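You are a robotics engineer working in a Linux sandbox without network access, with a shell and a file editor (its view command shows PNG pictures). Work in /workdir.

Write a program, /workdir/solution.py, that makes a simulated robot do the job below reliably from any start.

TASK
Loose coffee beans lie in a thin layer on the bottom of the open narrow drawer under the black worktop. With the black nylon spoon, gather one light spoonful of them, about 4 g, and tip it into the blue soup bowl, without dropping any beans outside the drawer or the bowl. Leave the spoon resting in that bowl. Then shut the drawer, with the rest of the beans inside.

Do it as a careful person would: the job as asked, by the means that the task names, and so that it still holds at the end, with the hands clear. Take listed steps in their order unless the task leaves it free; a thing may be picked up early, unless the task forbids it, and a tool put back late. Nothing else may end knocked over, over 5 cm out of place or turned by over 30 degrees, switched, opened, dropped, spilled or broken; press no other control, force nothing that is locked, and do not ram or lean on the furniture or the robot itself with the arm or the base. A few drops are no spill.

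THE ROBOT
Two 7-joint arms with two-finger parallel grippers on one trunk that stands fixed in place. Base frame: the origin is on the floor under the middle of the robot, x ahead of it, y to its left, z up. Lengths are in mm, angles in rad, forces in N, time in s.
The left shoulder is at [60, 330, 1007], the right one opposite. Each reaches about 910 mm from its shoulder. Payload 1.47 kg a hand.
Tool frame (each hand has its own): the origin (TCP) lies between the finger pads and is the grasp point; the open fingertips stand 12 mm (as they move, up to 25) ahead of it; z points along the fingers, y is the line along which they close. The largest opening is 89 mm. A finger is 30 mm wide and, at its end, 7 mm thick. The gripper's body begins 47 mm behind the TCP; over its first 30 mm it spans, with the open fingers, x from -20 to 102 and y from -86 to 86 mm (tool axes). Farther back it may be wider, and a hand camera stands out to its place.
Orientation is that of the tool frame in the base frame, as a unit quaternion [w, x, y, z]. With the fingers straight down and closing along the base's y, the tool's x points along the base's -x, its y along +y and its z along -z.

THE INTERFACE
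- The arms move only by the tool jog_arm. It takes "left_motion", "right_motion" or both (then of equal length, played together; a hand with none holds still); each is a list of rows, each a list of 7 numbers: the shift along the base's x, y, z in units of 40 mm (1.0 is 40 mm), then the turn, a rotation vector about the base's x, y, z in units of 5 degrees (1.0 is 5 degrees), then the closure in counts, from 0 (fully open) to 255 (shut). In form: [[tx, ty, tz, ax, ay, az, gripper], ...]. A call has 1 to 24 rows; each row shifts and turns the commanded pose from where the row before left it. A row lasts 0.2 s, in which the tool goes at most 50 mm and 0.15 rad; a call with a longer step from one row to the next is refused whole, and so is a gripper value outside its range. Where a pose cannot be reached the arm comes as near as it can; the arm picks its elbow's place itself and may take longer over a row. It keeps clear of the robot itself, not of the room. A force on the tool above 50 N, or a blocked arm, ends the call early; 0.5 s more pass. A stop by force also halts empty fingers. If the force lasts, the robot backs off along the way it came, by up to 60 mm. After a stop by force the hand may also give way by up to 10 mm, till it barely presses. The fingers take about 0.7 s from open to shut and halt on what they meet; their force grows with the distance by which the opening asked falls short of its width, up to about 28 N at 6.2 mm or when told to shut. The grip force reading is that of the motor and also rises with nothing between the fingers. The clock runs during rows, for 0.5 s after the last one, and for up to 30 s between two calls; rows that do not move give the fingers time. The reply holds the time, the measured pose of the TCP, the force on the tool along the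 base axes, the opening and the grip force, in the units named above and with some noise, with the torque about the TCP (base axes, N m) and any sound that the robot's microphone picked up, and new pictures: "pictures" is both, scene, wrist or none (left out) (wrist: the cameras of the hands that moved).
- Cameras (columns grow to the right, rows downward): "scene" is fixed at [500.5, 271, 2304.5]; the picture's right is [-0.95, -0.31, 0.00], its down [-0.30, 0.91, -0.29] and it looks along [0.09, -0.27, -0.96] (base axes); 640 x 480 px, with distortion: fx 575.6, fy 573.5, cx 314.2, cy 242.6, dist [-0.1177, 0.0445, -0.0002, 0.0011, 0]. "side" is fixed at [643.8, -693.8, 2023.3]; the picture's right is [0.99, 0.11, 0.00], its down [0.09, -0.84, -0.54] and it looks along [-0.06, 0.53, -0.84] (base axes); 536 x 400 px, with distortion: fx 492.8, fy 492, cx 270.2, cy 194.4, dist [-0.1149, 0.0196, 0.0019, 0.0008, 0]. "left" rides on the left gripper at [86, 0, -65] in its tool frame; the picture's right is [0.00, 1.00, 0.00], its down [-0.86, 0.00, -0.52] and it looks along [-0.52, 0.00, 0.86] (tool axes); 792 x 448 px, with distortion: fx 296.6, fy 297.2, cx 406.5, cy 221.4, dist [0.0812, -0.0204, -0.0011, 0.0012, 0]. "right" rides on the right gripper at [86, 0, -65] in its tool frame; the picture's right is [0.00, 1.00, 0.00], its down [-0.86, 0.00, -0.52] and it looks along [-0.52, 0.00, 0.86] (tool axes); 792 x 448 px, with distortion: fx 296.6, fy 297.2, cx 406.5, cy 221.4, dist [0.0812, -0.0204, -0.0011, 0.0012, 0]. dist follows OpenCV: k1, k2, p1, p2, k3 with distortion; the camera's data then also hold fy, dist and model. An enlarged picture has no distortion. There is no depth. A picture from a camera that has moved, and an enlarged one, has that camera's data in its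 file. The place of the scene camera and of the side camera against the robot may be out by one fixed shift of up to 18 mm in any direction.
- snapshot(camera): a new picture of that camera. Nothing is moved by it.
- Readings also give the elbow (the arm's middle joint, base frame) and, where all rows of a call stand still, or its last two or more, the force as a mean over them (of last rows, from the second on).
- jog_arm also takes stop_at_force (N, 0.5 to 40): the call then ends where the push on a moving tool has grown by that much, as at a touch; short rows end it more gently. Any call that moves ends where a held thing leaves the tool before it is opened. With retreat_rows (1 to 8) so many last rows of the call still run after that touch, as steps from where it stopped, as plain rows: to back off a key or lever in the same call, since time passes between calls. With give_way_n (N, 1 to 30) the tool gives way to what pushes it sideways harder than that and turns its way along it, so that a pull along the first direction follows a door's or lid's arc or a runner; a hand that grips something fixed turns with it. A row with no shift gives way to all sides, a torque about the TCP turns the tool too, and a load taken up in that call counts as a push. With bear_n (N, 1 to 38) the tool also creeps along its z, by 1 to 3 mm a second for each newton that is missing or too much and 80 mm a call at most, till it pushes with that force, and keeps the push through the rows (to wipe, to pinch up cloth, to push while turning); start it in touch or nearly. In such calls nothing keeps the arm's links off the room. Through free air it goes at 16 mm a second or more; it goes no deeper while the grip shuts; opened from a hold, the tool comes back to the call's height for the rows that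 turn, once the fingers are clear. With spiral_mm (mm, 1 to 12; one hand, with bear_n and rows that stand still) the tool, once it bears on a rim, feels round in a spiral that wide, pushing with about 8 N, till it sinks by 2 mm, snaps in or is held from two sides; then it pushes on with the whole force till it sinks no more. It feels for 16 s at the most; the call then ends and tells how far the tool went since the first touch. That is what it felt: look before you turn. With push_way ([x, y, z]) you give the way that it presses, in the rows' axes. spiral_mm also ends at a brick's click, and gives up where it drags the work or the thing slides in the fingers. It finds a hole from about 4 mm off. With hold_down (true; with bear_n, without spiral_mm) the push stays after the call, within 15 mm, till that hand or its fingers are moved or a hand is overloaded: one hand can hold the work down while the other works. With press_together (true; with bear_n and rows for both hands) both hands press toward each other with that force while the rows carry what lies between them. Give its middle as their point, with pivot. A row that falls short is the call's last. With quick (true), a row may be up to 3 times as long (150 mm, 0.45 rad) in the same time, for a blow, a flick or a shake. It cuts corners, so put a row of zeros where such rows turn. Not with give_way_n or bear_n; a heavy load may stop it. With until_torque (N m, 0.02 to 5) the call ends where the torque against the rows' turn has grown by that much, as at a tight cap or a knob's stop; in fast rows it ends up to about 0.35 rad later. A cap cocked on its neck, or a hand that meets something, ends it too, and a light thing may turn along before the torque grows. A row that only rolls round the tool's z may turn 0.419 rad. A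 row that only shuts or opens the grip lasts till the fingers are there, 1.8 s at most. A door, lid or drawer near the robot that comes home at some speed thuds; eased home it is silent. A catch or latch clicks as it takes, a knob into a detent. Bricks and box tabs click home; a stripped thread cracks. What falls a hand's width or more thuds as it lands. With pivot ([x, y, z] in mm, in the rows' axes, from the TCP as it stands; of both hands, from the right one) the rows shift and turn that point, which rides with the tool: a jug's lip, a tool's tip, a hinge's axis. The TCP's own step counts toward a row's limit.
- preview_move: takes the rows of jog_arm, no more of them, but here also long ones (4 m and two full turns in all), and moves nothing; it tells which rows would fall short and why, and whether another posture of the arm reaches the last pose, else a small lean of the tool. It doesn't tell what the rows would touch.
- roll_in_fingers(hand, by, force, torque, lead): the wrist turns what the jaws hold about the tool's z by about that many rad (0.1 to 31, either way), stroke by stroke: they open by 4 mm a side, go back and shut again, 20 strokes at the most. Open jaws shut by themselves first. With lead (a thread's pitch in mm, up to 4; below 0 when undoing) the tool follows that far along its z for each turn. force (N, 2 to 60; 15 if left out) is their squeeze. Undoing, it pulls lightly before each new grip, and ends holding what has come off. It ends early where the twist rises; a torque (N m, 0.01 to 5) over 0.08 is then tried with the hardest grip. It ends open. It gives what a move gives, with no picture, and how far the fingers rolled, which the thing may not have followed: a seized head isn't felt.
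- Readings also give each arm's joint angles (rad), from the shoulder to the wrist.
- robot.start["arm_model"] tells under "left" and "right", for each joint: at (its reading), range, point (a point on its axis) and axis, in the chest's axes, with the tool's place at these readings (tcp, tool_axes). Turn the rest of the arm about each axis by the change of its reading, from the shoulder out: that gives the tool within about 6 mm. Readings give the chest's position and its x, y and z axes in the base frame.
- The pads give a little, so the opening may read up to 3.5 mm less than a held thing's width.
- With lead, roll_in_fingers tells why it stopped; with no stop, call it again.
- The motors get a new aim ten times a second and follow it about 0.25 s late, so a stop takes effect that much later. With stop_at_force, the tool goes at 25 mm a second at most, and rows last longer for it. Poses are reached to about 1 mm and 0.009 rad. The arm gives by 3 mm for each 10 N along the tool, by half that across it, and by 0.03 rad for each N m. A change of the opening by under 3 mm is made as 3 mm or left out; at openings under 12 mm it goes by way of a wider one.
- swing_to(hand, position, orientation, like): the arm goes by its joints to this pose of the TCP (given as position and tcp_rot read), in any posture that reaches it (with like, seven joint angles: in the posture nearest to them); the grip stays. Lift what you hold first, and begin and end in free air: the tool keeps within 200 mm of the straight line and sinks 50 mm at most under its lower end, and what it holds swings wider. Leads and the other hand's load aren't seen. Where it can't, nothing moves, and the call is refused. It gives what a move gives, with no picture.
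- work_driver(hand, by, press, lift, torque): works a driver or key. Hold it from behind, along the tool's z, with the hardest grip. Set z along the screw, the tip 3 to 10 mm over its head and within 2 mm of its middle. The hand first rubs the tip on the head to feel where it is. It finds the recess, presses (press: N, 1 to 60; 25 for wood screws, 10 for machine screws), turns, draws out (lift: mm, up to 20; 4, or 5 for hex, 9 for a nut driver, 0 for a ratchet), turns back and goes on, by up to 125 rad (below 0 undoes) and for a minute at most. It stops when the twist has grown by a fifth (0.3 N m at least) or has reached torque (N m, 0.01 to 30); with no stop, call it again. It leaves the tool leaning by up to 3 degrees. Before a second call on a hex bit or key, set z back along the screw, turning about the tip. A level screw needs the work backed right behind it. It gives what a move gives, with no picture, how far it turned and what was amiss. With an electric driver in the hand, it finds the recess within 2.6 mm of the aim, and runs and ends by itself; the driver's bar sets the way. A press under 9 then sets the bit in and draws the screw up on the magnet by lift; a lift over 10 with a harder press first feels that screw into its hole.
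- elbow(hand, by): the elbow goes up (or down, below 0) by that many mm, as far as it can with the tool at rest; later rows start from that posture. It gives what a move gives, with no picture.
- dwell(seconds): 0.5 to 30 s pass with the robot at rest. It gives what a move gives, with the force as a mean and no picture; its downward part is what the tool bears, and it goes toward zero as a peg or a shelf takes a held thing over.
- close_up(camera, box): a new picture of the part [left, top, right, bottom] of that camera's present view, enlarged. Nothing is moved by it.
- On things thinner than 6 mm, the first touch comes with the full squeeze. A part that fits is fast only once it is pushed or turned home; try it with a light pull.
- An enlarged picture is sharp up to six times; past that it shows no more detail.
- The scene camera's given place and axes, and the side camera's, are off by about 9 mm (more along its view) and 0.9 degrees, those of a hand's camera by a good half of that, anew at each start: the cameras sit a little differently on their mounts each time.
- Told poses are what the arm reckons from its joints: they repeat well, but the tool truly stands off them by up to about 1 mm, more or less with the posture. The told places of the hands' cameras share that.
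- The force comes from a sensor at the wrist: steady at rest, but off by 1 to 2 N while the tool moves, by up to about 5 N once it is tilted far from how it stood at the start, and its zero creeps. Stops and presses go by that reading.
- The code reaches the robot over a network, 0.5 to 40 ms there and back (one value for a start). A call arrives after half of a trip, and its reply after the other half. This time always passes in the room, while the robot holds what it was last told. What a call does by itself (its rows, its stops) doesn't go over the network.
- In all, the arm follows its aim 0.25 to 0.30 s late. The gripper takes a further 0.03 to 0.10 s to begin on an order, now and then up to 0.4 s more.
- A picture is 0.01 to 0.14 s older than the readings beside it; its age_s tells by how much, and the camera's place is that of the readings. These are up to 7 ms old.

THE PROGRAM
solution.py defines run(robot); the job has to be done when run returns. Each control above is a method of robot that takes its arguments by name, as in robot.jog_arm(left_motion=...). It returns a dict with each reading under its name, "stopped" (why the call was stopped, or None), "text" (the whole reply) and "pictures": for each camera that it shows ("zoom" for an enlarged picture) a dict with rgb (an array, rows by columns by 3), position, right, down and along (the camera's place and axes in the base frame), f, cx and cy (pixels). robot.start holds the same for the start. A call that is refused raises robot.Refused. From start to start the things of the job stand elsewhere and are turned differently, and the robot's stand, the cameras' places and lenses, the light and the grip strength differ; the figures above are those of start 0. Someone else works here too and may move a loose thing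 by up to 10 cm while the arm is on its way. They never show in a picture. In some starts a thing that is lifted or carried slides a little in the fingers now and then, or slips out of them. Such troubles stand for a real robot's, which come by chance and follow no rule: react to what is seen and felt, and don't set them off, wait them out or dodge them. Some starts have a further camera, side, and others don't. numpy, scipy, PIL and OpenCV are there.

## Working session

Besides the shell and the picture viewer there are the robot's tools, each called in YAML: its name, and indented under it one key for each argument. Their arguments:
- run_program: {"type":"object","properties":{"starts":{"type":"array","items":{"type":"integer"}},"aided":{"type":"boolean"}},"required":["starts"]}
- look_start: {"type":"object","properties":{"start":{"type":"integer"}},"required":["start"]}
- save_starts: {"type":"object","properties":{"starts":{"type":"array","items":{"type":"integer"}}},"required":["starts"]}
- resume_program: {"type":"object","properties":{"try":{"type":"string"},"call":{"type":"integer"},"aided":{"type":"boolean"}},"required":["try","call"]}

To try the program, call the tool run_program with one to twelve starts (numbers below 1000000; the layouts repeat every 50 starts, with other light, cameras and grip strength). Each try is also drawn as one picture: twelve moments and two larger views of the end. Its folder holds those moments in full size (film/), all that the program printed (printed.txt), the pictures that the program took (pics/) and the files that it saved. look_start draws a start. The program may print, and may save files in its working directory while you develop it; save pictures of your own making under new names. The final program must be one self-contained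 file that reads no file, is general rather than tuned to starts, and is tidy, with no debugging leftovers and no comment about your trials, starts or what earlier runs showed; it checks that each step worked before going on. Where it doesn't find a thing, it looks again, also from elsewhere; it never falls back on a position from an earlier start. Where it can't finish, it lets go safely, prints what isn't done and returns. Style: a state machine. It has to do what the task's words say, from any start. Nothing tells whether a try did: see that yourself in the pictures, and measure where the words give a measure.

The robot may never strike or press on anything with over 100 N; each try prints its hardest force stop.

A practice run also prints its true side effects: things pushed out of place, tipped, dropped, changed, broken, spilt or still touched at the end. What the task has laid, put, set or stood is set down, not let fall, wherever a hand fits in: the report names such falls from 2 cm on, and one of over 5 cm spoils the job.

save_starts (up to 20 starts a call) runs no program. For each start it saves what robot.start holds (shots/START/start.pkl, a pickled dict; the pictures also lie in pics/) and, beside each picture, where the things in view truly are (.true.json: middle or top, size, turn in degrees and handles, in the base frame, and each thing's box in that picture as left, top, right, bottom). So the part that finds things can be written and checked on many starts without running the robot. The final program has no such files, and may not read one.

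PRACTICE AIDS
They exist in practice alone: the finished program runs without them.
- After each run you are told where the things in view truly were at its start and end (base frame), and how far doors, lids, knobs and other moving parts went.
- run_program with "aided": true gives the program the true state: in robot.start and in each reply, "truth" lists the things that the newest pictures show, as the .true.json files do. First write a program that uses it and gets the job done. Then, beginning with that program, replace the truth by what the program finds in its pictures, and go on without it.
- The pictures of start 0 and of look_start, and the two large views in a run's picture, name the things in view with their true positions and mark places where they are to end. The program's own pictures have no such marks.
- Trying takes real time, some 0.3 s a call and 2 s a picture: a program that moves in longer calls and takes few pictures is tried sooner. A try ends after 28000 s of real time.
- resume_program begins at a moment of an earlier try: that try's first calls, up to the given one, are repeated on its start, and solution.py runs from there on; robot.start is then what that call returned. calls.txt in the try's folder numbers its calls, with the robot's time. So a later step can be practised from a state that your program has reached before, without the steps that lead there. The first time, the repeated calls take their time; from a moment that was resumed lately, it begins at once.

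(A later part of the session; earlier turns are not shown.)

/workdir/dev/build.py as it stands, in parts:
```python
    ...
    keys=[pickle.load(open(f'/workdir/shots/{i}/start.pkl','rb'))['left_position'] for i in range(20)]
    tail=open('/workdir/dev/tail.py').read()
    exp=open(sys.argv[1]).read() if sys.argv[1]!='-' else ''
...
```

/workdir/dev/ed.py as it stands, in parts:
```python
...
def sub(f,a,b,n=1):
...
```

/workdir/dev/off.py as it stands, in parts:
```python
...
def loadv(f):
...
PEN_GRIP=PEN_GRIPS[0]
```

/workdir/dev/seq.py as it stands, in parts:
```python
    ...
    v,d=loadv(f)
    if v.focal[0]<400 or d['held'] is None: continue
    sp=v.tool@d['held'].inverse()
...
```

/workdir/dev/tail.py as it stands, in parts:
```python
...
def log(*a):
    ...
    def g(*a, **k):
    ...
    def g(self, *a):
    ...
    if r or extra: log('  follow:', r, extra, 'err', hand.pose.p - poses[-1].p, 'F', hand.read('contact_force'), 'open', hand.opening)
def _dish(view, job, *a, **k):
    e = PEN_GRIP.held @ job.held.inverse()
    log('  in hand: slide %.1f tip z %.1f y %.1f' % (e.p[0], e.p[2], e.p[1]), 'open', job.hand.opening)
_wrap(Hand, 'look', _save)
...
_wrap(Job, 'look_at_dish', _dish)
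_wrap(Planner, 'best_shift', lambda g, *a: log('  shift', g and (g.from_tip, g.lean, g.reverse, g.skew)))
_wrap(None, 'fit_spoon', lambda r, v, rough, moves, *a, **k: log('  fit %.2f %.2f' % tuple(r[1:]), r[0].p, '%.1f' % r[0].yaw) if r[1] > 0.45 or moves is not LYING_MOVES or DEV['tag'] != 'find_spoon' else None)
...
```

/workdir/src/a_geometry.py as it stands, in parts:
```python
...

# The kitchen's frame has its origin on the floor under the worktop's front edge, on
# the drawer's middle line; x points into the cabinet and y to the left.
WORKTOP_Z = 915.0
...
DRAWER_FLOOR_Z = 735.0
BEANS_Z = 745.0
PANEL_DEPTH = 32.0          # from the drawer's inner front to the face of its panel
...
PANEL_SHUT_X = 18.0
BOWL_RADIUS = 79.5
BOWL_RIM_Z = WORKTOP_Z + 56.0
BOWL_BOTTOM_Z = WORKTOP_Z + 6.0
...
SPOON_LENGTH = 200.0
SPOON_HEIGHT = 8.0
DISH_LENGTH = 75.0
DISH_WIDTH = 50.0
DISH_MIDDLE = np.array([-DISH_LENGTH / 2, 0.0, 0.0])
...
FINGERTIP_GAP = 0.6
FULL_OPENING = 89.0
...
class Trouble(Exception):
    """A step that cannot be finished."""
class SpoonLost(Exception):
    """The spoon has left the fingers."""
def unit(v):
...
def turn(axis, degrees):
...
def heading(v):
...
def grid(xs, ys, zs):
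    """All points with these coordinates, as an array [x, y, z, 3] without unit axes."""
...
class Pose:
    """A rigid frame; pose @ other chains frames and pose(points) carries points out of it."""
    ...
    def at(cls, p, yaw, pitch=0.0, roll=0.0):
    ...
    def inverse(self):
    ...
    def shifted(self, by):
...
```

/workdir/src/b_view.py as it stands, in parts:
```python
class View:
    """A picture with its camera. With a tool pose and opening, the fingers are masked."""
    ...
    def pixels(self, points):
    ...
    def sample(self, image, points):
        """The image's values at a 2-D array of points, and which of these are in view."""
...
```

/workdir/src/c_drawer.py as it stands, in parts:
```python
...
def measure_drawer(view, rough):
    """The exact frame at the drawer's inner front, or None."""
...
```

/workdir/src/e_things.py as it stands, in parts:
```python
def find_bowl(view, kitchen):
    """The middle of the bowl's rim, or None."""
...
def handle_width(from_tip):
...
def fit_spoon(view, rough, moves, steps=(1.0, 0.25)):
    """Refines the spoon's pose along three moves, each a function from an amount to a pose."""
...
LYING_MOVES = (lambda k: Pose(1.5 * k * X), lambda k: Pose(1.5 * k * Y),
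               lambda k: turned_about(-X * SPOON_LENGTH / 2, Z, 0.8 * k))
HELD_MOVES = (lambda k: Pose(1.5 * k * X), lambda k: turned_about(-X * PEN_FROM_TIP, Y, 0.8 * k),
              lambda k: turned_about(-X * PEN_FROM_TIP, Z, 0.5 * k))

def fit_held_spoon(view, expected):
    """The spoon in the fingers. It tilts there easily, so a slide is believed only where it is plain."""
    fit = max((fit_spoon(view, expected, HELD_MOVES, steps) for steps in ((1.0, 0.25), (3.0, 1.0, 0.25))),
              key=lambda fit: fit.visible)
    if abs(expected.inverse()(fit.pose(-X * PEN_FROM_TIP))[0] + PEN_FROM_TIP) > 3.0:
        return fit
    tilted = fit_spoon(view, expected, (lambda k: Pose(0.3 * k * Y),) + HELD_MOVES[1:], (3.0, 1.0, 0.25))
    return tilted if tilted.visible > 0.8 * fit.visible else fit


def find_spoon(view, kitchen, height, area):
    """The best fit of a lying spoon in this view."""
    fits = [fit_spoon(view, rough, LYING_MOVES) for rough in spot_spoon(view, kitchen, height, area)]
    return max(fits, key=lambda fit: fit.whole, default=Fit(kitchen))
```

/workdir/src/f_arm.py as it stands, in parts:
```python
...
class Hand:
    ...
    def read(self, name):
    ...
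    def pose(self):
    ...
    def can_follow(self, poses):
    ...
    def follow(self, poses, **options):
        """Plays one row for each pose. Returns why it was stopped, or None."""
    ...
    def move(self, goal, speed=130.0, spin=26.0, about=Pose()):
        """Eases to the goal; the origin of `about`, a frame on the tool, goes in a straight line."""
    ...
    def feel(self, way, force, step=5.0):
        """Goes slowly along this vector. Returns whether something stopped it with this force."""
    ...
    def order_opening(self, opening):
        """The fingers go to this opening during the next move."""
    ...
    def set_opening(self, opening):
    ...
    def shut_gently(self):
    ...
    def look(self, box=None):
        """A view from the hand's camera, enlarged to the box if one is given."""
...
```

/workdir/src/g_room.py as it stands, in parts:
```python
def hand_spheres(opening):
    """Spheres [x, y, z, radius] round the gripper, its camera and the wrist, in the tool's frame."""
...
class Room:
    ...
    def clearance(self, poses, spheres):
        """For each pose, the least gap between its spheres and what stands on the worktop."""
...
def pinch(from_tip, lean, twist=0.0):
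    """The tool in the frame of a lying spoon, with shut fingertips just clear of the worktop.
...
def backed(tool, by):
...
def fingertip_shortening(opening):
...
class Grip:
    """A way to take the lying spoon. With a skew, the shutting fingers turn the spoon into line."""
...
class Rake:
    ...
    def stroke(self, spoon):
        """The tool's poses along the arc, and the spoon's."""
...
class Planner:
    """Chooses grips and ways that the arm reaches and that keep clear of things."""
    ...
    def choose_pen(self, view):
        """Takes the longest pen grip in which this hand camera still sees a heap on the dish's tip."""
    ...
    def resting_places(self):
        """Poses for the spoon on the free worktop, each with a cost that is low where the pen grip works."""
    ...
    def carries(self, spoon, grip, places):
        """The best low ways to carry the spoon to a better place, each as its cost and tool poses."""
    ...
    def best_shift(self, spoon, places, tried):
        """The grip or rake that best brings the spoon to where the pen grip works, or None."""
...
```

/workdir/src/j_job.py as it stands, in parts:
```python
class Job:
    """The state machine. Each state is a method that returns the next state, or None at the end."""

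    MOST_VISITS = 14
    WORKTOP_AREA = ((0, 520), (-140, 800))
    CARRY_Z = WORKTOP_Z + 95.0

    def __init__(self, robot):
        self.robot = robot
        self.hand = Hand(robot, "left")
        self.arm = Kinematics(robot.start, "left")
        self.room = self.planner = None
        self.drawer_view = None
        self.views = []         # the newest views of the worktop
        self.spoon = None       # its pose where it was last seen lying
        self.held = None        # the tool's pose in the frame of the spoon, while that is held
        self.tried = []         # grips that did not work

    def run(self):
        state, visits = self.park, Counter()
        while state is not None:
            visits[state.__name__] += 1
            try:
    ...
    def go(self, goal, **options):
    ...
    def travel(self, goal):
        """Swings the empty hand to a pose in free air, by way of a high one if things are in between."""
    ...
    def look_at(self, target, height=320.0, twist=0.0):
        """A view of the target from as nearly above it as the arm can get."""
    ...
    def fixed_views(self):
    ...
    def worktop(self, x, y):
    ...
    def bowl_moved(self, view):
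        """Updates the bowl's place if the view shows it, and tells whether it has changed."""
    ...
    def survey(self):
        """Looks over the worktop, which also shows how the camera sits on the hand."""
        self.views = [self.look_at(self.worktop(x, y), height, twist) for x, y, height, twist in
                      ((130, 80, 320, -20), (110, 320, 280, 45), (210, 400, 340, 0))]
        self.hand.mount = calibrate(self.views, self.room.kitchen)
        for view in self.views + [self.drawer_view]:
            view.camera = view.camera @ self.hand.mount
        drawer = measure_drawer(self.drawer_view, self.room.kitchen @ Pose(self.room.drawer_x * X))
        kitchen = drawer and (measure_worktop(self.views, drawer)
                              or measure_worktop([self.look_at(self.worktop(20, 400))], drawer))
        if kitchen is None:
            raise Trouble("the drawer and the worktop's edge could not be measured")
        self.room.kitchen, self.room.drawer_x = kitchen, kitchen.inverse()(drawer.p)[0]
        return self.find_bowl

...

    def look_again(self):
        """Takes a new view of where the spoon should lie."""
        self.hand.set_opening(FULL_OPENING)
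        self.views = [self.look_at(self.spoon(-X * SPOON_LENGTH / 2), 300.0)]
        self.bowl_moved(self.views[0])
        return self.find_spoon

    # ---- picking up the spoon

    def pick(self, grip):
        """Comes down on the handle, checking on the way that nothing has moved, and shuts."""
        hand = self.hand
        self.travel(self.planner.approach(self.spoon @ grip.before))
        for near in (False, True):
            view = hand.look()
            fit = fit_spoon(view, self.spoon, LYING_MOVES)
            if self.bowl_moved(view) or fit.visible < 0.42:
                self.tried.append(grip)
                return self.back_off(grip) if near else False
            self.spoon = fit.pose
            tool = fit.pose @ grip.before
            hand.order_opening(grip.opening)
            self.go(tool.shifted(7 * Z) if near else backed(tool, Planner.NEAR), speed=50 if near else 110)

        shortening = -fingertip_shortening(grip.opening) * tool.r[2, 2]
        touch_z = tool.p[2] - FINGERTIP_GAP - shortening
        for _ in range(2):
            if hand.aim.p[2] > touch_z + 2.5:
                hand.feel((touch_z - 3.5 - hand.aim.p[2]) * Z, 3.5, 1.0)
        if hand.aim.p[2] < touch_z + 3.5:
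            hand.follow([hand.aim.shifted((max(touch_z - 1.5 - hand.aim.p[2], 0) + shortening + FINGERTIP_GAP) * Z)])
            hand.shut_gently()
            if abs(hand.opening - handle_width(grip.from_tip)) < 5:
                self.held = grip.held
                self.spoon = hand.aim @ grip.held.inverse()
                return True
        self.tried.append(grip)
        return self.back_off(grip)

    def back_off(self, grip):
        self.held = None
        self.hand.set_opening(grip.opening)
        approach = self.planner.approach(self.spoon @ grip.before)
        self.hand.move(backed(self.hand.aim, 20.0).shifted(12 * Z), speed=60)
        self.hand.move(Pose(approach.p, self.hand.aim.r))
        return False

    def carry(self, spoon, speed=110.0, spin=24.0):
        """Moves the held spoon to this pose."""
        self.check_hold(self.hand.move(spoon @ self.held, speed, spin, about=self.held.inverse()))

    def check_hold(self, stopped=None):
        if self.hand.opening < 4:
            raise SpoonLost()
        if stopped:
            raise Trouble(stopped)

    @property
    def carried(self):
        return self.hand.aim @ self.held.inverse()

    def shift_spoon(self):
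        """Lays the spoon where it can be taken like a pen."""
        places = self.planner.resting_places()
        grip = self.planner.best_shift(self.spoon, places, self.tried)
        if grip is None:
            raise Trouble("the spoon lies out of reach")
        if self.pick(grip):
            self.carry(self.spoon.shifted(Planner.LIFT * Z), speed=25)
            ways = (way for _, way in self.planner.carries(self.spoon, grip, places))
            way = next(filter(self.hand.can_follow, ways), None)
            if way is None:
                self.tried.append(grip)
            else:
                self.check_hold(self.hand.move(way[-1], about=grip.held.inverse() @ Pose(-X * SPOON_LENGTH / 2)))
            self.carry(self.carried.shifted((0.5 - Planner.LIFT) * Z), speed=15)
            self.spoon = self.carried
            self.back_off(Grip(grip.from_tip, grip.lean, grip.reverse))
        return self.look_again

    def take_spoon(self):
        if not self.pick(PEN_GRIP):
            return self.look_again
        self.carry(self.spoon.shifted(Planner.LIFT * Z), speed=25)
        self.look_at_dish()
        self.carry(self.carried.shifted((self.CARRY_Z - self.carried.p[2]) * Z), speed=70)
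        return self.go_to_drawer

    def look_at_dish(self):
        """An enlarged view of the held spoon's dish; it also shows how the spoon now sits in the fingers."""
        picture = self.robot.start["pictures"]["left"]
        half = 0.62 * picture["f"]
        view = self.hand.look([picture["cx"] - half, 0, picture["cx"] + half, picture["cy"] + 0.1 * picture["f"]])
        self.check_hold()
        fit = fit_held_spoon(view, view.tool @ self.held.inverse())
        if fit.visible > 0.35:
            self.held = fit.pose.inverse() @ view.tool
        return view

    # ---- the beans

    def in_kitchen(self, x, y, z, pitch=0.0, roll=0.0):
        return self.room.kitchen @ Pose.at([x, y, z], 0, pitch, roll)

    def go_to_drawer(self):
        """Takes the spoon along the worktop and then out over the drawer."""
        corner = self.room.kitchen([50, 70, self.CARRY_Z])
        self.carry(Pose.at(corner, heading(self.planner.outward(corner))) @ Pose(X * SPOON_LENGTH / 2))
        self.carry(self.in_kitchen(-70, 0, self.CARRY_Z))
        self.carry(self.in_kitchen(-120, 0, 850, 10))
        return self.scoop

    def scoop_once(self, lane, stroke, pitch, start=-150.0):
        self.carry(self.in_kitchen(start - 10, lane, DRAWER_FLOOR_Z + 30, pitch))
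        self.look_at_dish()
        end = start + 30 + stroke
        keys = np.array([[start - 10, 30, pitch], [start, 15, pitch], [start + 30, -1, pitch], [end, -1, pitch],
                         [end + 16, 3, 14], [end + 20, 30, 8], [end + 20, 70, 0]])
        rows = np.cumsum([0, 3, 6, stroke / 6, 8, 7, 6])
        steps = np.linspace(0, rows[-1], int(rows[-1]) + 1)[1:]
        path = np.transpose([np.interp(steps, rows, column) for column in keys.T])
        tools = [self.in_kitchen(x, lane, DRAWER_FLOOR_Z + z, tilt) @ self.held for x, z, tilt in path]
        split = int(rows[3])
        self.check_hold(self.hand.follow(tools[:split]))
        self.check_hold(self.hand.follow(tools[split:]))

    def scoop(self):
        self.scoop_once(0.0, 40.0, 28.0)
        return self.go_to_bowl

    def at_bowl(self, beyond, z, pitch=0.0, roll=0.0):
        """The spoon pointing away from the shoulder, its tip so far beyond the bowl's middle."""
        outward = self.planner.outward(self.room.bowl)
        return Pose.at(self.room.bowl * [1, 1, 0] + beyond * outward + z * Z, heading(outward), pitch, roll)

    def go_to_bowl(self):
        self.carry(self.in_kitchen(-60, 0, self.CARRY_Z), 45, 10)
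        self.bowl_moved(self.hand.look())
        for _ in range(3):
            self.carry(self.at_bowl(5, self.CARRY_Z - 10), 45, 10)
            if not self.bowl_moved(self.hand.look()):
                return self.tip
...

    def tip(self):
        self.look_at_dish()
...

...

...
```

```bash
cd /workdir && cat > /tmp/a.py <<'E'
exec(open('dev/ed.py').read())
f='src/e_things.py'
s=open(f).read()
i=s.index('def fit_held_spoon'); j=s.index('def find_spoon(view')
s=s[:i]+'''def fit_held_spoon(view, expected):
    """The pose of the spoon in the fingers. It tilts there easily; a slide is believed only where it is plain."""
    tilted = fit_spoon(view, expected, (lambda k: Pose(0.3 * k * Y),) + HELD_MOVES[1:])
    slid = fit_spoon(view, expected, HELD_MOVES, (3.0, 1.0, 0.25))
    if slid.visible > max(tilted.visible + 0.12, 0.55):
        return slid.pose
    return tilted.pose if tilted.visible > 0.58 else expected


'''+s[j:]
s+='''def bean_areas(view, spoon):
    """The areas (square mm) that beans cover in the heap on the held spoon, and on its dish alone.

    Beans are redder than the dish and the worktop, and less yellow than wood."""
    cell = 0.5
    rgb = cv2.GaussianBlur(view.rgb, (0, 0), 1.0) + 6
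    grey = np.median(view.sample(rgb, spoon(grid(range(-68, -48), range(-10, 11), [0])))[0], (0, 1))
    points = grid(np.arange(-70, 34, cell), np.arange(-42, 42, cell), [0])
    tint, seen = view.sample(np.log(rgb / grey), spoon(points))
    red, green, blue = np.moveaxis(tint, 2, 0)
    beans = cv2.GaussianBlur(np.clip(red - green, -0.02, 0.2) * (green - blue < 0.2) * seen, (0, 0), 1.2) > 0.075
    dish = np.linalg.norm((points - DISH_MIDDLE) / [DISH_LENGTH, DISH_WIDTH, 1], axis=2) < 0.44
    heap = (np.linalg.norm(points + 8 * X, axis=2) < 42) & (points[..., 0] > -30)
    return (beans & (dish | heap)).sum() * cell ** 2, (beans & dish).sum() * cell ** 2


def heap_grams(area):
    return WANTED_GRAMS * (area / WANTED_AREA) ** 1.5


'''
open(f,'w').write(s)
sub('src/a_geometry.py','''# The kitchen's frame has''','''WANTED_GRAMS = 4.0
WANTED_AREA = 1430.0        # square mm that a heap of this weight covers, as the hand's camera sees it

# The kitchen's frame has''')

f='src/j_job.py'
s=open(f).read()
s=s.replace('''        self.tried = []         # grips that did not work
''','''        self.tried = []         # grips that did not work
        self.scoops = 0
        self.stroke = 24.0      # how far the spoon is pushed along the drawer's bottom
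        self.heap = 0.0         # the area of the beans on the spoon
        self.to_do = [self.TIP, self.LAY, self.SHUT]
''').replace('''    CARRY_Z = WORKTOP_Z + 95.0
''','''    CARRY_Z = WORKTOP_Z + 92.0
    CARRY_PITCH = 4.0           # beans run off the dish's rear when it leans back
    SCOOP_PITCH = 28.0
    SCOOP_STARTS = ((-165, 32), (-165, -32), (-100, 32), (-100, -32))
    TIP, LAY, SHUT = "tip the beans into the bowl", "leave the spoon in the bowl", "shut the drawer"
''').replace('''        drawer = measure_drawer(self.drawer_view, self.room.kitchen @''','''        self.planner.choose_pen(self.drawer_view)
        drawer = measure_drawer(self.drawer_view, self.room.kitchen @''')
i=s.index('    # ---- picking up the spoon')
s=s[:i]+'''    # ---- picking up the spoon

    def come_down(self, way):
        """Brings the fingertips down to the worktop for a grip or rake, checking that nothing has moved."""
        hand = self.hand
        self.travel(self.planner.approach(self.spoon @ way.before))
        for near in (False, True):
            view = hand.look()
            fit = fit_spoon(view, self.spoon, LYING_MOVES)
            if self.bowl_moved(view) or fit.visible < 0.42:
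                if near:
                    self.back_off()
                return False
            self.spoon = fit.pose
            tool = fit.pose @ way.before
            hand.order_opening(way.opening)
            self.go(tool.shifted(7 * Z) if near else backed(tool, Planner.NEAR), speed=50 if near else 110)

        shortening = -fingertip_shortening(way.opening) * tool.r[2, 2]
        touch_z = tool.p[2] - FINGERTIP_GAP - shortening
        for _ in range(2):
            if hand.aim.p[2] > touch_z + 2.5:
                hand.feel((touch_z - 3.5 - hand.aim.p[2]) * Z, 3.5, 1.0)
        if hand.aim.p[2] > touch_z + 3.5:
            self.back_off()
            return False
        hand.follow([hand.aim.shifted((max(touch_z - 1.5 - hand.aim.p[2], 0) + shortening + FINGERTIP_GAP) * Z)])
        return True

    def pick(self, grip):
        """Shuts on the handle and lifts the spoon a little. Returns whether that worked."""
        if self.come_down(grip):
            self.hand.shut_gently()
            if abs(self.hand.opening - handle_width(grip.from_tip)) < 4:
                self.held = grip.held
                self.spoon = self.carried
                self.carry(self.spoon.shifted(Planner.LIFT * Z), speed=25)
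                return True
            self.let_go()
        self.tried.append(grip)
        return False

    def let_go(self):
        self.held = None
        self.hand.set_opening(Grip.opening)
        self.back_off()

    def back_off(self):
        approach = self.planner.approach(self.hand.aim)
        self.hand.move(backed(self.hand.aim, 20.0).shifted(14 * Z), speed=60)
        self.hand.move(approach)

    def carry(self, spoon, speed=110.0, spin=24.0):
        """Moves the held spoon to this pose."""
        self.check_hold(self.hand.move(spoon @ self.held, speed, spin, about=self.held.inverse()))

    def check_hold(self, stopped=None):
        if self.hand.opening < 4:
            raise SpoonLost()
        if stopped:
            raise Trouble(stopped)

    @property
    def carried(self):
        return self.hand.aim @ self.held.inverse()

    def shift_spoon(self):
        """Brings the spoon nearer to lying so that it can be taken like a pen."""
        places = self.planner.resting_places()
        way = self.planner.best_shift(self.spoon, places, self.tried)
        if way is None:
            raise Trouble("the spoon lies out of reach")
        if isinstance(way, Rake):
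            self.rake(way)
        elif self.pick(way):
            self.lay_elsewhere(way, places)
        return self.look_again

    def rake(self, rake):
        if self.come_down(rake):
            tools = rake.stroke(self.spoon)[0]
            rise = self.hand.aim.p[2] - tools[0].p[2] + 0.4
            self.hand.follow([tool.shifted(rise * Z) for tool in tools[1:]], stop_at_force=10)
            self.hand.follow([self.hand.aim.shifted(8 * unit(tools[-2].p - tools[-1].p) + 8 * Z)])
            self.back_off()

    def lay_elsewhere(self, grip, places):
        ways = (way for _, way in self.planner.carries(self.spoon, grip, places))
        way = next(filter(self.hand.can_follow, ways), None)
        if way is None:
            self.tried.append(grip)
        else:
            self.check_hold(self.hand.move(way[-1], about=grip.held.inverse() @ Pose(-X * SPOON_LENGTH / 2)))
        self.carry(self.carried.shifted((0.5 - Planner.LIFT) * Z), speed=15)
        self.spoon = self.carried
        self.let_go()

    def take_spoon(self):
        if not self.pick(self.planner.pen):
            return self.look_again
        self.look_at_dish()
        self.carry(self.carried.shifted((self.CARRY_Z - self.carried.p[2]) * Z), speed=70)
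        return self.go_to_drawer if self.TIP in self.to_do else self.go_to_bowl

    def look_at_dish(self):
        """Sees how the held spoon now sits in the fingers, and returns the areas of the beans on it."""
        picture = self.robot.start["pictures"]["left"]
        half = 0.62 * picture["f"]
        view = self.hand.look([picture["cx"] - half, 0, picture["cx"] + half, picture["cy"] + 0.1 * picture["f"]])
        self.check_hold()
        spoon = fit_held_spoon(view, view.tool @ self.held.inverse())
        self.held = spoon.inverse() @ view.tool
        return bean_areas(view, spoon)

    # ---- the beans

    def in_kitchen(self, x, y, z, pitch=CARRY_PITCH):
        return self.room.kitchen @ Pose.at([x, y, z], 0, pitch)

    def go_to_drawer(self):
        """Takes the spoon along the worktop and then out over the drawer."""
        corner = self.room.kitchen([50, 70, self.CARRY_Z])
        self.carry(Pose.at(corner, heading(self.planner.outward(corner))) @ Pose(X * SPOON_LENGTH / 2))
        self.carry(self.in_kitchen(-40, 0, self.CARRY_Z))
        self.look_at_dish()
        self.carry(self.in_kitchen(-120, 0, 850, 12))
        return self.scoop

    def scoop(self):
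        """Slides the tip down into the layer and along the bottom, then levels the spoon as it rises."""
        start, lane = self.SCOOP_STARTS[self.scoops % len(self.SCOOP_STARTS)]
        end, pitch = start + 30 + self.stroke, self.SCOOP_PITCH
        keys = np.array([[start - 10, 30, pitch], [start, 15, pitch], [start + 30, -2, pitch], [end, -2, pitch],
                         [end + 16, 3, 14], [end + 20, 30, 8], [min(end + 20, -35), 70, self.CARRY_PITCH]])
        rows = np.cumsum([0, 3, 6, self.stroke / 6, 8, 7, 6])
        steps = np.linspace(0, rows[-1], int(rows[-1]) + 1)
        path = np.transpose([np.interp(steps, rows, column) for column in keys.T])
        spoons = [self.in_kitchen(x, lane, DRAWER_FLOOR_Z + z, tilt) for x, z, tilt in path]
        self.carry(spoons[0])
        for part in (spoons[1:int(rows[3]) + 1], spoons[int(rows[3]) + 1:]):
            self.check_hold(self.hand.follow([spoon @ self.held for spoon in part]))
        return self.judge_heap

    def judge_heap(self):
        """Measures the heap over the drawer, with the dark worktop behind it."""
        self.carry(self.in_kitchen(-28, 0, WORKTOP_Z + 40), 50, 10)
        self.heap = self.look_at_dish()[0]
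        missing = WANTED_GRAMS - heap_grams(self.heap)
        if abs(missing + 0.1) < 0.55 + 0.08 * self.scoops:
            self.carry(self.in_kitchen(-28, 0, self.CARRY_Z), 45, 10)
            return self.go_to_bowl
        self.stroke = float(np.clip(self.stroke + np.clip(4 * missing, -9, 12), 4, 55))
        return self.pour_back

    def pour_back(self):
        """Returns a heap of the wrong size to where it was taken."""
        start, lane = self.SCOOP_STARTS[self.scoops % len(self.SCOOP_STARTS)]
        self.carry(self.in_kitchen(-70, lane / 2, 820, 6), 70)
        self.carry(self.in_kitchen(min(start + 45, -90), lane, BEANS_Z + 25, 48), 90)
        self.heap = 0.0
        self.scoops += 1
        self.carry(self.in_kitchen(-70, 0, 850, 10))
        self.look_at_dish()
        return self.scoop

    def at_bowl(self, beyond, z, pitch=CARRY_PITCH, roll=0.0):
        """The spoon pointing away from the shoulder, its tip so far beyond the bowl's middle."""
        outward = self.planner.outward(self.room.bowl)
        return Pose.at(self.room.bowl * [1, 1, 0] + beyond * outward + z * Z, heading(outward), pitch, roll)

    def go_to_bowl(self):
        """Carries the spoon over the bowl and makes sure that the bowl is still there."""
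        def views():
            yield self.hand.look()
            self.carry(self.at_bowl(-60, self.CARRY_Z + 110), 45, 10)
            yield self.hand.look()
            yield from self.fixed_views()

        self.carry(self.at_bowl(0, self.CARRY_Z), 45, 10)
        for count, view in enumerate(views()):
            if find_bowl(view, self.room.kitchen) is not None:
                if self.bowl_moved(view) or count:
                    return self.go_to_bowl
                return self.tip if self.TIP in self.to_do else self.lay_spoon
        raise Trouble("the bowl is no longer to be seen")

    def tip(self):
        """Lowers the dish under the rim and rolls it over to the side that has more room."""
        self.look_at_dish()
        lowered = self.at_bowl(5, BOWL_RIM_Z - 6, 16)
        self.carry(lowered, 35, 10)

        def rolling(roll):
            return [lowered @ Pose(r=turn(X, angle)) @ self.held for angle in np.linspace(0, roll, 7)[1:]]

        for roll in sorted((65, -65), key=lambda roll: -min(self.room.clearance(rolling(roll), hand_spheres(20)[8:]).min(), 30)):
            if self.hand.can_follow(rolling(roll)):
                self.carry(lowered @ Pose(r=turn(X, roll)), 70, 22)
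                self.carry(lowered)
                if self.look_at_dish()[1] < 100:
                    self.heap = 0.0
                    self.to_do.remove(self.TIP)
                    return self.lay_spoon
        raise Trouble("the beans stay on the spoon")

    def lay_spoon(self):
        """Lets go with the handle on the rim and the dish as low in the bowl as the arm reaches."""
        rim = self.at_bowl(2 - BOWL_RADIUS, BOWL_RIM_Z + 9, 0)
        for pitch in range(24, 7, -2):
            laid = rim @ Pose(r=turn(Y, pitch)) @ Pose((150 - 0.7 * pitch) * X)
            if self.hand.can_follow([laid.shifted(12 * Z) @ self.held, laid @ self.held]):
                break
        self.carry(laid.shifted(12 * Z), 50)
        self.carry(laid, 12)
        self.let_go()
        return self.check_spoon

    def check_spoon(self):
        self.hand.set_opening(FULL_OPENING)
        for twist in (0, 35):
            view = self.look_at(self.at_bowl(-40, BOWL_RIM_Z).p, 260.0, twist)
            self.bowl_moved(view)
            if fit_spoon(view, self.at_bowl(42, BOWL_BOTTOM_Z + 3, 26), LYING_MOVES, (3.0, 1.0, 0.25)).visible > 0.45:
                self.to_do.remove(self.LAY)
                return self.shut_drawer
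        self.views = [view]
        return self.find_spoon

    # ---- the drawer

    def pushing(self, x):
        """The tool with its shut fingertips at this x, beside the knob; it levels out towards the worktop."""
        axes = turn(Z, -22) @ pinch(0, np.interp(x, [-300, -60], [30, 72])).r
        tips = grid([-15, 15], [-7, 7], [25]).reshape(-1, 3) @ axes.T
        return self.room.kitchen @ Pose([x, 65, 815] - tips[tips[:, 0].argmax()], axes)

    def shut_drawer(self):
        face = self.room.drawer_x - PANEL_DEPTH
        self.travel(self.pushing(face - 25).shifted(260 * Z))
        self.hand.order_opening(0.0)
        self.go(self.pushing(face - 25))
        stopped = self.hand.follow([self.pushing(x) for x in np.arange(face - 20, -50, 4.5)], stop_at_force=40)
        if stopped:
            raise Trouble(stopped)
        return self.ease_home

    def ease_home(self):
        """Pushes the last stretch slowly, and harder only where the drawer halts short of the cabinet's front."""
        inward = self.room.kitchen.r[:, 0]

        def gap():
            return (self.pushing(PANEL_SHUT_X).p - self.hand.pose.p) @ inward

        for force in (8, 16, 28, 38):
            if self.hand.feel((max(gap(), 0) + 14) * inward, force, 1.8) and gap() < 4 and force > 8:
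                self.to_do.remove(self.SHUT)
                self.go(self.hand.aim.shifted(-150 * inward + 40 * Z))
                return None
        raise Trouble("the drawer does not go home")

    # ---- when something goes wrong

    def recover(self):
        log("LOST", self.room.kitchen.inverse()(self.carried.p), self.hand.reading["stopped"])
        self.hand.look()
        self.spoon, self.held = self.carried, None
        self.spoon = Pose.at(self.spoon.p * [1, 1, 0] + (WORKTOP_Z + SPOON_HEIGHT) * Z, self.spoon.yaw)
        self.hand.move(self.hand.aim.shifted(max(1080 - self.hand.aim.p[2], 0) * Z - 60 * self.planner.outward(self.hand.aim.p)))
        return self.look_again

    def give_up(self, reason):
        print("Not done:", ", ".join(self.to_do) + ".", "Reason:", reason)
        return None


def run(robot):
    Job(robot).run()
'''
open(f,'w').write(s)
f='dev/tail.py'
sub(f,'''def _dish(view, job, *a, **k):
    e = PEN_GRIP.held @ job.held.inverse()
    log('  in hand: slide %.1f tip z %.1f y %.1f' % (e.p[0], e.p[2], e.p[1]), 'open', job.hand.opening)''','''def _dish(r, job, *a, **k):
    e = job.planner.pen.held @ job.held.inverse()
    log('  in hand: slide %.1f tip z %.1f y %.1f' % (e.p[0], e.p[2], e.p[1]), 'open', job.hand.opening, 'area %d %d' % r, 'g %.1f' % heap_grams(r[0]), 'stroke %.0f' % job.stroke, 'pen', job.planner.pen.from_tip)''')
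sub(f,"g and (g.from_tip, g.lean, g.reverse, g.skew)","g and ((g.from_tip, g.lean, g.reverse, g.skew) if isinstance(g, Grip) else ('rake', round(g.angle), int(g.pivot[0])))")
E
python3 /tmp/a.py
cat > dev/x1.py <<'E'
_lay=Job.lay_spoon
def lay_spoon(self):
    back=self.carried
    self.carry(self.at_bowl(0,1010)); self.carry(self.at_bowl(-60,1090,14))
    v=self.hand.look(); c=v.pixels(self.room.bowl+grid([-1,1],[-1,1],[-.7]).reshape(-1,3)*52)
    self.hand.look([*np.clip(c.min(0),0,[792,448]),*np.clip(c.max(0),0,[792,448])])
    for name in ('scene','side'):
        if name in self.robot.start['pictures']:
            c=View(self.robot.start['pictures'][name]).pixels(self.room.bowl-35*Z)
            try: cv2.imwrite('bowl_%s.png'%name,np.array(self.robot.close_up(camera=name,box=[int(x) for x in (c[0]-48,c[1]-36,c[0]+48,c[1]+36)])['pictures']['zoom']['rgb'],np.uint8)[...,::-1])
            except Exception as e: log(e)
    self.carry(self.at_bowl(0,1010)); self.carry(back)
    return _lay(self)
Job.lay_spoon=lay_spoon
E
python3 - <<'E'
s=open('/workdir/dev/x1.py').read().replace("self.carry(self.at_bowl(-60,1090,14))","self.carry(self.at_bowl(0,1060,6)@Pose(85*Y))")
open('/workdir/dev/x1.py','w').write(s)
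E
cat > /tmp/b.py <<'E'
exec(open('dev/off.py').read())
for R in sorted(glob.glob('runs/016_*')):
    v,d=loadv(sorted(glob.glob(R+'/*.pkl'))[-2]); o=unit((d['bowl']-[60,330,0])*[1,1,0])
    e=Pose.at(d['bowl']*[1,1,0]+42*o+924*Z,heading(o),26); fit=fit_spoon(v,e,LYING_MOVES,(3,1,.25)); t=[t for t in d['truth'] if 'spoon' in t['name']][0]
    print(R[-2:],'%.2f %.2f'%fit[1:],(e.inverse()@fit.pose).p,t['tilt'],e.inverse()(t['centre']))
E
python3 /tmp/b.py; python3 dev/build.py dev/x1.py
```

```text
t0 0.19 0.35 [-1.1   1.64  0.  ] 23 [-98.53  -0.28  -3.55]
t1 0.44 0.54 [6. 0. 0.] 24 [-96.17  -0.28  -3.51]
12 0.31 0.43 [4.08 4.31 0.  ] 26 [-95.19   1.57  -3.03]
13 0.23 0.42 [4.87 1.07 0.  ] 25 [-98.56   0.58  -3.57]
t2 0.44 0.47 [ 3.74 -1.43  0.  ] 24 [-98.61  -0.18  -2.48]
t3 0.45 0.56 [11.95 -4.62  0.  ] 23 [-93.95  -0.33  -2.43]
t4 0.16 0.61 [3.   0.72 0.  ] 25 [-98.55   1.23  -3.56]
t5 0.19 0.37 [11.3   0.96  0.  ] 25 [-95.     0.32  -1.83]
t6 0.34 0.43 [5.25 6.9  0.  ] 26 [-92.67   2.7   -2.92]
t8 0.38 0.46 [1.55 0.04 0.  ] 25 [-98.51  -0.17  -3.54]
1408 lines
```

```bash
cd /workdir && sed -i 's/self.at_bowl(42, BOWL_BOTTOM_Z + 3, 26), LYING_MOVES, (3.0, 1.0, 0.25)).visible > 0.45/self.at_bowl(46, BOWL_BOTTOM_Z + 3, 25), LYING_MOVES, (3.0, 1.0, 0.25)).visible > 0.25/' src/j_job.py && python3 dev/build.py dev/x1.py
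```

```text
1408 lines
```

run_program:
  starts: [54,57]

```text
start 54: the program ran to its end; ended at 191 s after 86 calls; force stops 0; side effects: pan spoon is still touched; picture: runs/020_start54/film.png
truly, at the start (base frame, mm): nylon spoon middle [890.0, 166.0, 919.0], turned 113.0 degrees; narrow cabinet drawer middle [503.0, -200.0, 767.0], slid to 420.0 (shut 0.0, open 430.0); soup bowl middle [801.0, -47.0, 943.0], turned -1.0 degrees
truly, at the end (base frame, mm): nylon spoon middle [542.0, -236.0, 841.0], turned -96.0 degrees; narrow cabinet drawer middle [503.0, -200.0, 767.0], slid to 420.0 (shut 0.0, open 430.0); soup bowl middle [801.0, -47.0, 943.0], turned -1.0 degrees; dishwasher start button middle [700.0, -11.0, 805.0], slid to -0.0 (shut 0.0, open 2.0); dishwasher dry button middle [704.0, 23.0, 805.0], slid to -0.0 (shut 0.0, open 2.0); front left burner knob middle [617.0, -555.0, 842.0], turned to 0.0 degrees (shut 0.0, open 200.0); dishwasher cycle button middle [708.0, 53.0, 812.0], slid to -0.0 (shut 0.0, open 2.0); back left burner knob middle [608.0, -631.0, 842.0], turned to 0.0 degrees (shut 0.0, open 200.0); striped tea towel middle [572.0, -547.0, 609.0], its own corners [[570.0, -458.0, 416.0], [554.0, -629.0, 411.0], [566.0, -636.0, 473.0], [598.0, -463.0, 477.0]], 8% lying open
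truly, parts that move: narrow cabinet drawer slides from 0 (shut) to 430 (open) mm: 420 at the start, 420 to 420 on the way, 420 at the end; dishwasher cycle button slides from 0 (shut) to 2 (open) mm: -0 at the start, -0 to -0 on the way, -0 at the end; dishwasher dry button slides from 0 (shut) to 2 (open) mm: -0 at the start, -0 to -0 on the way, -0 at the end; dishwasher start button slides from 0 (shut) to 2 (open) mm: -0 at the start, -0 to -0 on the way, -0 at the end; front left burner knob turns from 0 (shut) to 200 (open) degrees: 0 at the start, 0 to 0 on the way, 0 at the end; sign slider slides from 0 (shut) to 88 (open) mm: -0 at the start, -0 to -0 on the way, -0 at the end; foil box lid turns from 0 (shut) to 130 (open) degrees: 58 at the start, 58 to 58 on the way, 58 at the end; back left burner knob turns from 0 (shut) to 200 (open) degrees: 0 at the start, 0 to 0 on the way, 0 at the end
Not done: tip the beans into the bowl, leave the spoon in the bowl, shut the drawer. Reason: the arm fell short
 shift L take drawer scoop judge_heap pour_back scoop judge_heap pour_back scoop judge_heap pour_back scoop judge_heap pour_back t=191 wall=848

start 57: the program ran to its end; ended at 208 s after 109 calls; force stops 0; side effects: none; picture: runs/020_start57/film.png
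truly, at the start (base frame, mm): nylon spoon middle [795.0, 319.0, 919.0], turned -177.0 degrees; narrow cabinet drawer middle [385.0, -178.0, 767.0], slid to 420.0 (shut 0.0, open 430.0); soup bowl middle [780.0, -180.0, 943.0], turned -30.0 degrees
truly, at the end (base frame, mm): nylon spoon middle [741.0, -152.0, 964.0], turned -127.0 degrees; narrow cabinet drawer middle [805.0, -182.0, 767.0], slid to -0.0 (shut 0.0, open 430.0); soup bowl middle [780.0, -180.0, 943.0], turned -30.0 degrees; front left burner knob middle [537.0, -519.0, 842.0], turned to 0.0 degrees (shut 0.0, open 200.0); sign slider middle [557.0, 234.0, 599.0], slid to -0.0 (shut 0.0, open 88.0)
truly, parts that move: narrow cabinet drawer slides from 0 (shut) to 430 (open) mm: 420 at the start, -0 to 420 on the way, -0 at the end; dishwasher start button slides from 0 (shut) to 2 (open) mm: -0 at the start, -0 to -0 on the way, -0 at the end; dishwasher dry button slides from 0 (shut) to 2 (open) mm: -0 at the start, -0 to -0 on the way, -0 at the end; dishwasher cycle button slides from 0 (shut) to 2 (open) mm: -0 at the start, -0 to -0 on the way, -0 at the end; front left burner knob turns from 0 (shut) to 200 (open) degrees: 0 at the start, 0 to 0 on the way, 0 at the end; foil box lid turns from 0 (shut) to 130 (open) degrees: 58 at the start, 58 to 58 on the way, 58 at the end; sign slider slides from 0 (shut) to 88 (open) mm: -0 at the start, -0 to -0 on the way, -0 at the end; narrow cabinet door turns from 0 (shut) to 100 (open) degrees: 0 at the start, 0 to 0 on the way, 0 at the end
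 shift L take L take drawer scoop judge_heap bowl tip lay check shut_drawer ease_home t=208 wall=891
```

```bash
cd /workdir && cat > dev/lg.sh <<'E'
#!/bin/bash
# compact log
for R in "$@"; do echo "== $R"; sed -e 's/stopped in row \([0-9]*\) (left hand): the force on the tool changed.*got/touch/' -e '/^  pic /d' -e '/bowl None/d' -e 's/ wall=.*//' -e 's/in hand: //' $R/log.txt | sed -n '/STATE find_spoon/,$p' | tr -d '\n' | sed 's/STATE /\n/g' | tr -s ' ' | cut -c1-${W:-260}; echo; done
E
chmod +x dev/lg.sh; dev/lg.sh runs/020_*; sed -i "s/^    if v.focal\[0\]<400 or/    if not 400<v.focal[0]<600 or/" dev/seq.py; python3 dev/seq.py 7 2.6 runs/020_*/*judge*.pkl runs/020_start54/*pour*.pkl; cp /tmp/m.png /tmp/m1.png; R=runs/020_start57;  python3 dev/mont.py /tmp/m.png 3 -g0.7 -s0.6 $R/*lay*.png $R/*check*.png $R/bowl*.png
```

```text
== runs/020_start54

find_spoon t=28 fit 0.69 0.72 [795.4 127.8 923. ] -157.3 fit 0.76 0.82 [795.4 128.1 923. ] -157.1
shift_spoon t=28 shift ('rake', 83, -37) fit 0.88 0.89 [795.3 128.4 923. ] -157.3 fit 0.00 0.71 [793.9 127.8 923. ] -157.5
look_again t=64 bowl [799.7 -45.1 971. ]
find_spoon t=68 fit 0.87 0.90 [860.5 108.7 923. ] -65.3
take_spoon t=68 fit 0.79 0.84 [861.4 109.5 923. ] -65.1 fit 0.87 0.90 [861.4 109.5 923. ] -65.5 follow: touch [] err [ 0.1 -0.1 3.6] F [-0.3 0.3 1.2] open 37.5 shut 12.7 [-0.5 0.1 0.3] corner z 915.8 fit 0.40 0.93 [861. 109.1 932.3] -65.5 fit 0.37 0.90 [860.9 
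go_to_drawer t=91 fit 0.24 0.67 [ 665.3 -217.7 1007.1] -7.1 fit 0.16 0.62 [ 667.4 -217.5 1005. ] -6.4 slide -0.0 tip z -1.0 y -0.5 open 12.7 area 0 0 g 0.0 stroke 24 pen 138.0
scoop t=101
judge_heap t=112 fit 0.20 0.53 [ 676.9 -219. 959.5] -6.2 fit 0.18 0.43 [ 682.6 -220.4 935.7] -6.8 slide -0.0 tip z -1.0 y -0.5 open 12.7 area 1930 413 g 6.3 stroke 24 pen 138.0
pour_back t=116 fit 0.14 0.47 [ 635.9 -215. 853.1] -5.7 fit 0.12 0.46 [ 639. -215.8 849.1] -6.6 slide -0.0 tip z -1.0 y -0.5 open 12.7 area 2952 0 g 11.9 stroke 15 pen 138.0
scoop t=125
judge_heap t=135 fit 0.25 0.53 [ 677.8 -220.8 959. ] -6.8 fit 0.23 0.52 [ 677.8 -221.1 959. ] -7.1 slide -0.0 tip z -1.0 y -0.5 open 12.7 area 1231 22 g 3.2 stroke 15 pen 138.0
pour_back t=139 fit 0.14 0.50 [ 636.1 -215.3 853.2] -6.7 fit 0.12 0.49 [ 638.9 -216. 849.8] -7.0 slide -0.0 tip z -1.0 y -0.5 open 12.7 area 2897 0 g 11.5 stroke 18 pen 138.0
scoop t=148
judge_heap t=159 fit 0.18 0.51 [ 677.4 -219.9 960.5] -5.8 fit 0.25 0.52 [ 678.7 -221.7 953.6] -7.3 slide -0.0 tip z -1.0 y -0.5 open 12.7 area 1723 166 g 5.3 stroke 18 pen 138.0
pour_back t=162 fit 0.12 0.42 [ 636.5 -215.5 855.1] -6.2 fit 0.15 0.41 [ 635.1 -216. 869.2] -6.9 slide -0.0 tip z -1.0 y -0.5 open 12.7 area 2923 0 g 11.7 stroke 13 pen 138.0
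scoop t=171
judge_heap t=181 fit 0.19 0.49 [ 678. -221.1 961.2] -6.6 fit 0.24 0.44 [ 681.2 -223. 953.7] -7.5 slide -0.0 tip z -1.0 y -0.5 open 12.7 area 1169 60 g 3.0 stroke 13 pen 138.0
pour_back t=185 follow: the arm fell short [] err [-5. 1.3 -2.3] F [0. 0.6 0.3] open 12.7

== runs/020_start57

find_spoon t=24 fit 0.84 0.88 [800.2 218.8 923. ] -86.3 fit 0.87 0.88 [799.5 218.8 923. ] -86.9
shift_spoon t=24 shift (105, 45, 0, 14) fit 0.91 0.91 [800.2 219.9 923. ] -86.5 fit 0.96 0.96 [800.3 219.6 923. ] -86.9 follow: touch [] err [-0.1 0.4 4.1] F [0. 0.2 1.2] open 38.1 shut 10.5 [ 0.4 -0.2 2.9] corner z 916.6
look_again t=62
find_spoon t=66 fit 0.76 0.85 [892.9 296.5 923. ] -1.9
take_spoon t=66 fit 0.67 0.80 [892.2 296.9 923. ] -1.7 fit 0.07 0.11 [889.7 291.3 923. ] -0.9
look_again t=77
find_spoon t=81 fit 0.67 0.81 [898. 370.8 923. ] -2.7
take_spoon t=81 fit 0.75 0.76 [898.8 371.5 923. ] -2.7 fit 0.84 0.85 [898.4 371.1 923. ] -2.7 follow: touch [] err [0.2 0.1 3.9] F [-0.1 0. 1.1] open 38.1 shut 12.9 [-0.3 0. 0.4] corner z 916.1 fit 0.33 0.76 [898.3 370.4 930.7] -2.8 fit 0.32 0.78 [899.7 369.2 
go_to_drawer t=101 fit 0.20 0.67 [ 551.6 -180. 1008.2] -1.1 fit 0.18 0.66 [ 551.3 -179.4 1009.2] -0.6 slide -0.0 tip z -1.9 y -1.5 open 12.9 area 0 0 g 0.0 stroke 24 pen 138.0
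scoop t=114
judge_heap t=124 fit 0.15 0.41 [ 563.6 -178.2 961.3] -0.4 fit 0.19 0.47 [ 564.6 -177.9 958.8] -0.1 slide -0.0 tip z -1.9 y -1.5 open 12.9 area 1434 236 g 4.0 stroke 24 pen 138.0
go_to_bowl t=131 bowl [ 778.9 -178.7 971. ] bowl [ 778.9 -178.7 971. ]
tip t=139 fit 0.24 0.64 [ 780.9 -176.5 1011. ] -34.0 fit 0.22 0.69 [ 780.9 -177.5 1008.2] -34.8 slide -0.0 tip z 1.9 y -0.4 open 12.9 area 1089 351 g 2.7 stroke 24 pen 138.0 fit 0.18 0.65 [ 783. -179.6 963.4] -35.2 fit 0.16 0.45 [ 774.1 -171.8 982.9] -34.5 sli
lay_spoon t=150
check_spoon t=165 bowl [ 779. -179.1 971. ] fit 0.43 0.50 [ 819.1 -208. 922.4] -35.5
shut_drawer t=169
ease_home t=194 follow: touch ['heard: thud'] err [-15.7 0.1 -0.5] F [-0.5 -0.2 0.7] open 0.0 follow: touch [] err [-14.2 0.9 0.1] F [-1.7 0.2 1.1] open 0.0
```

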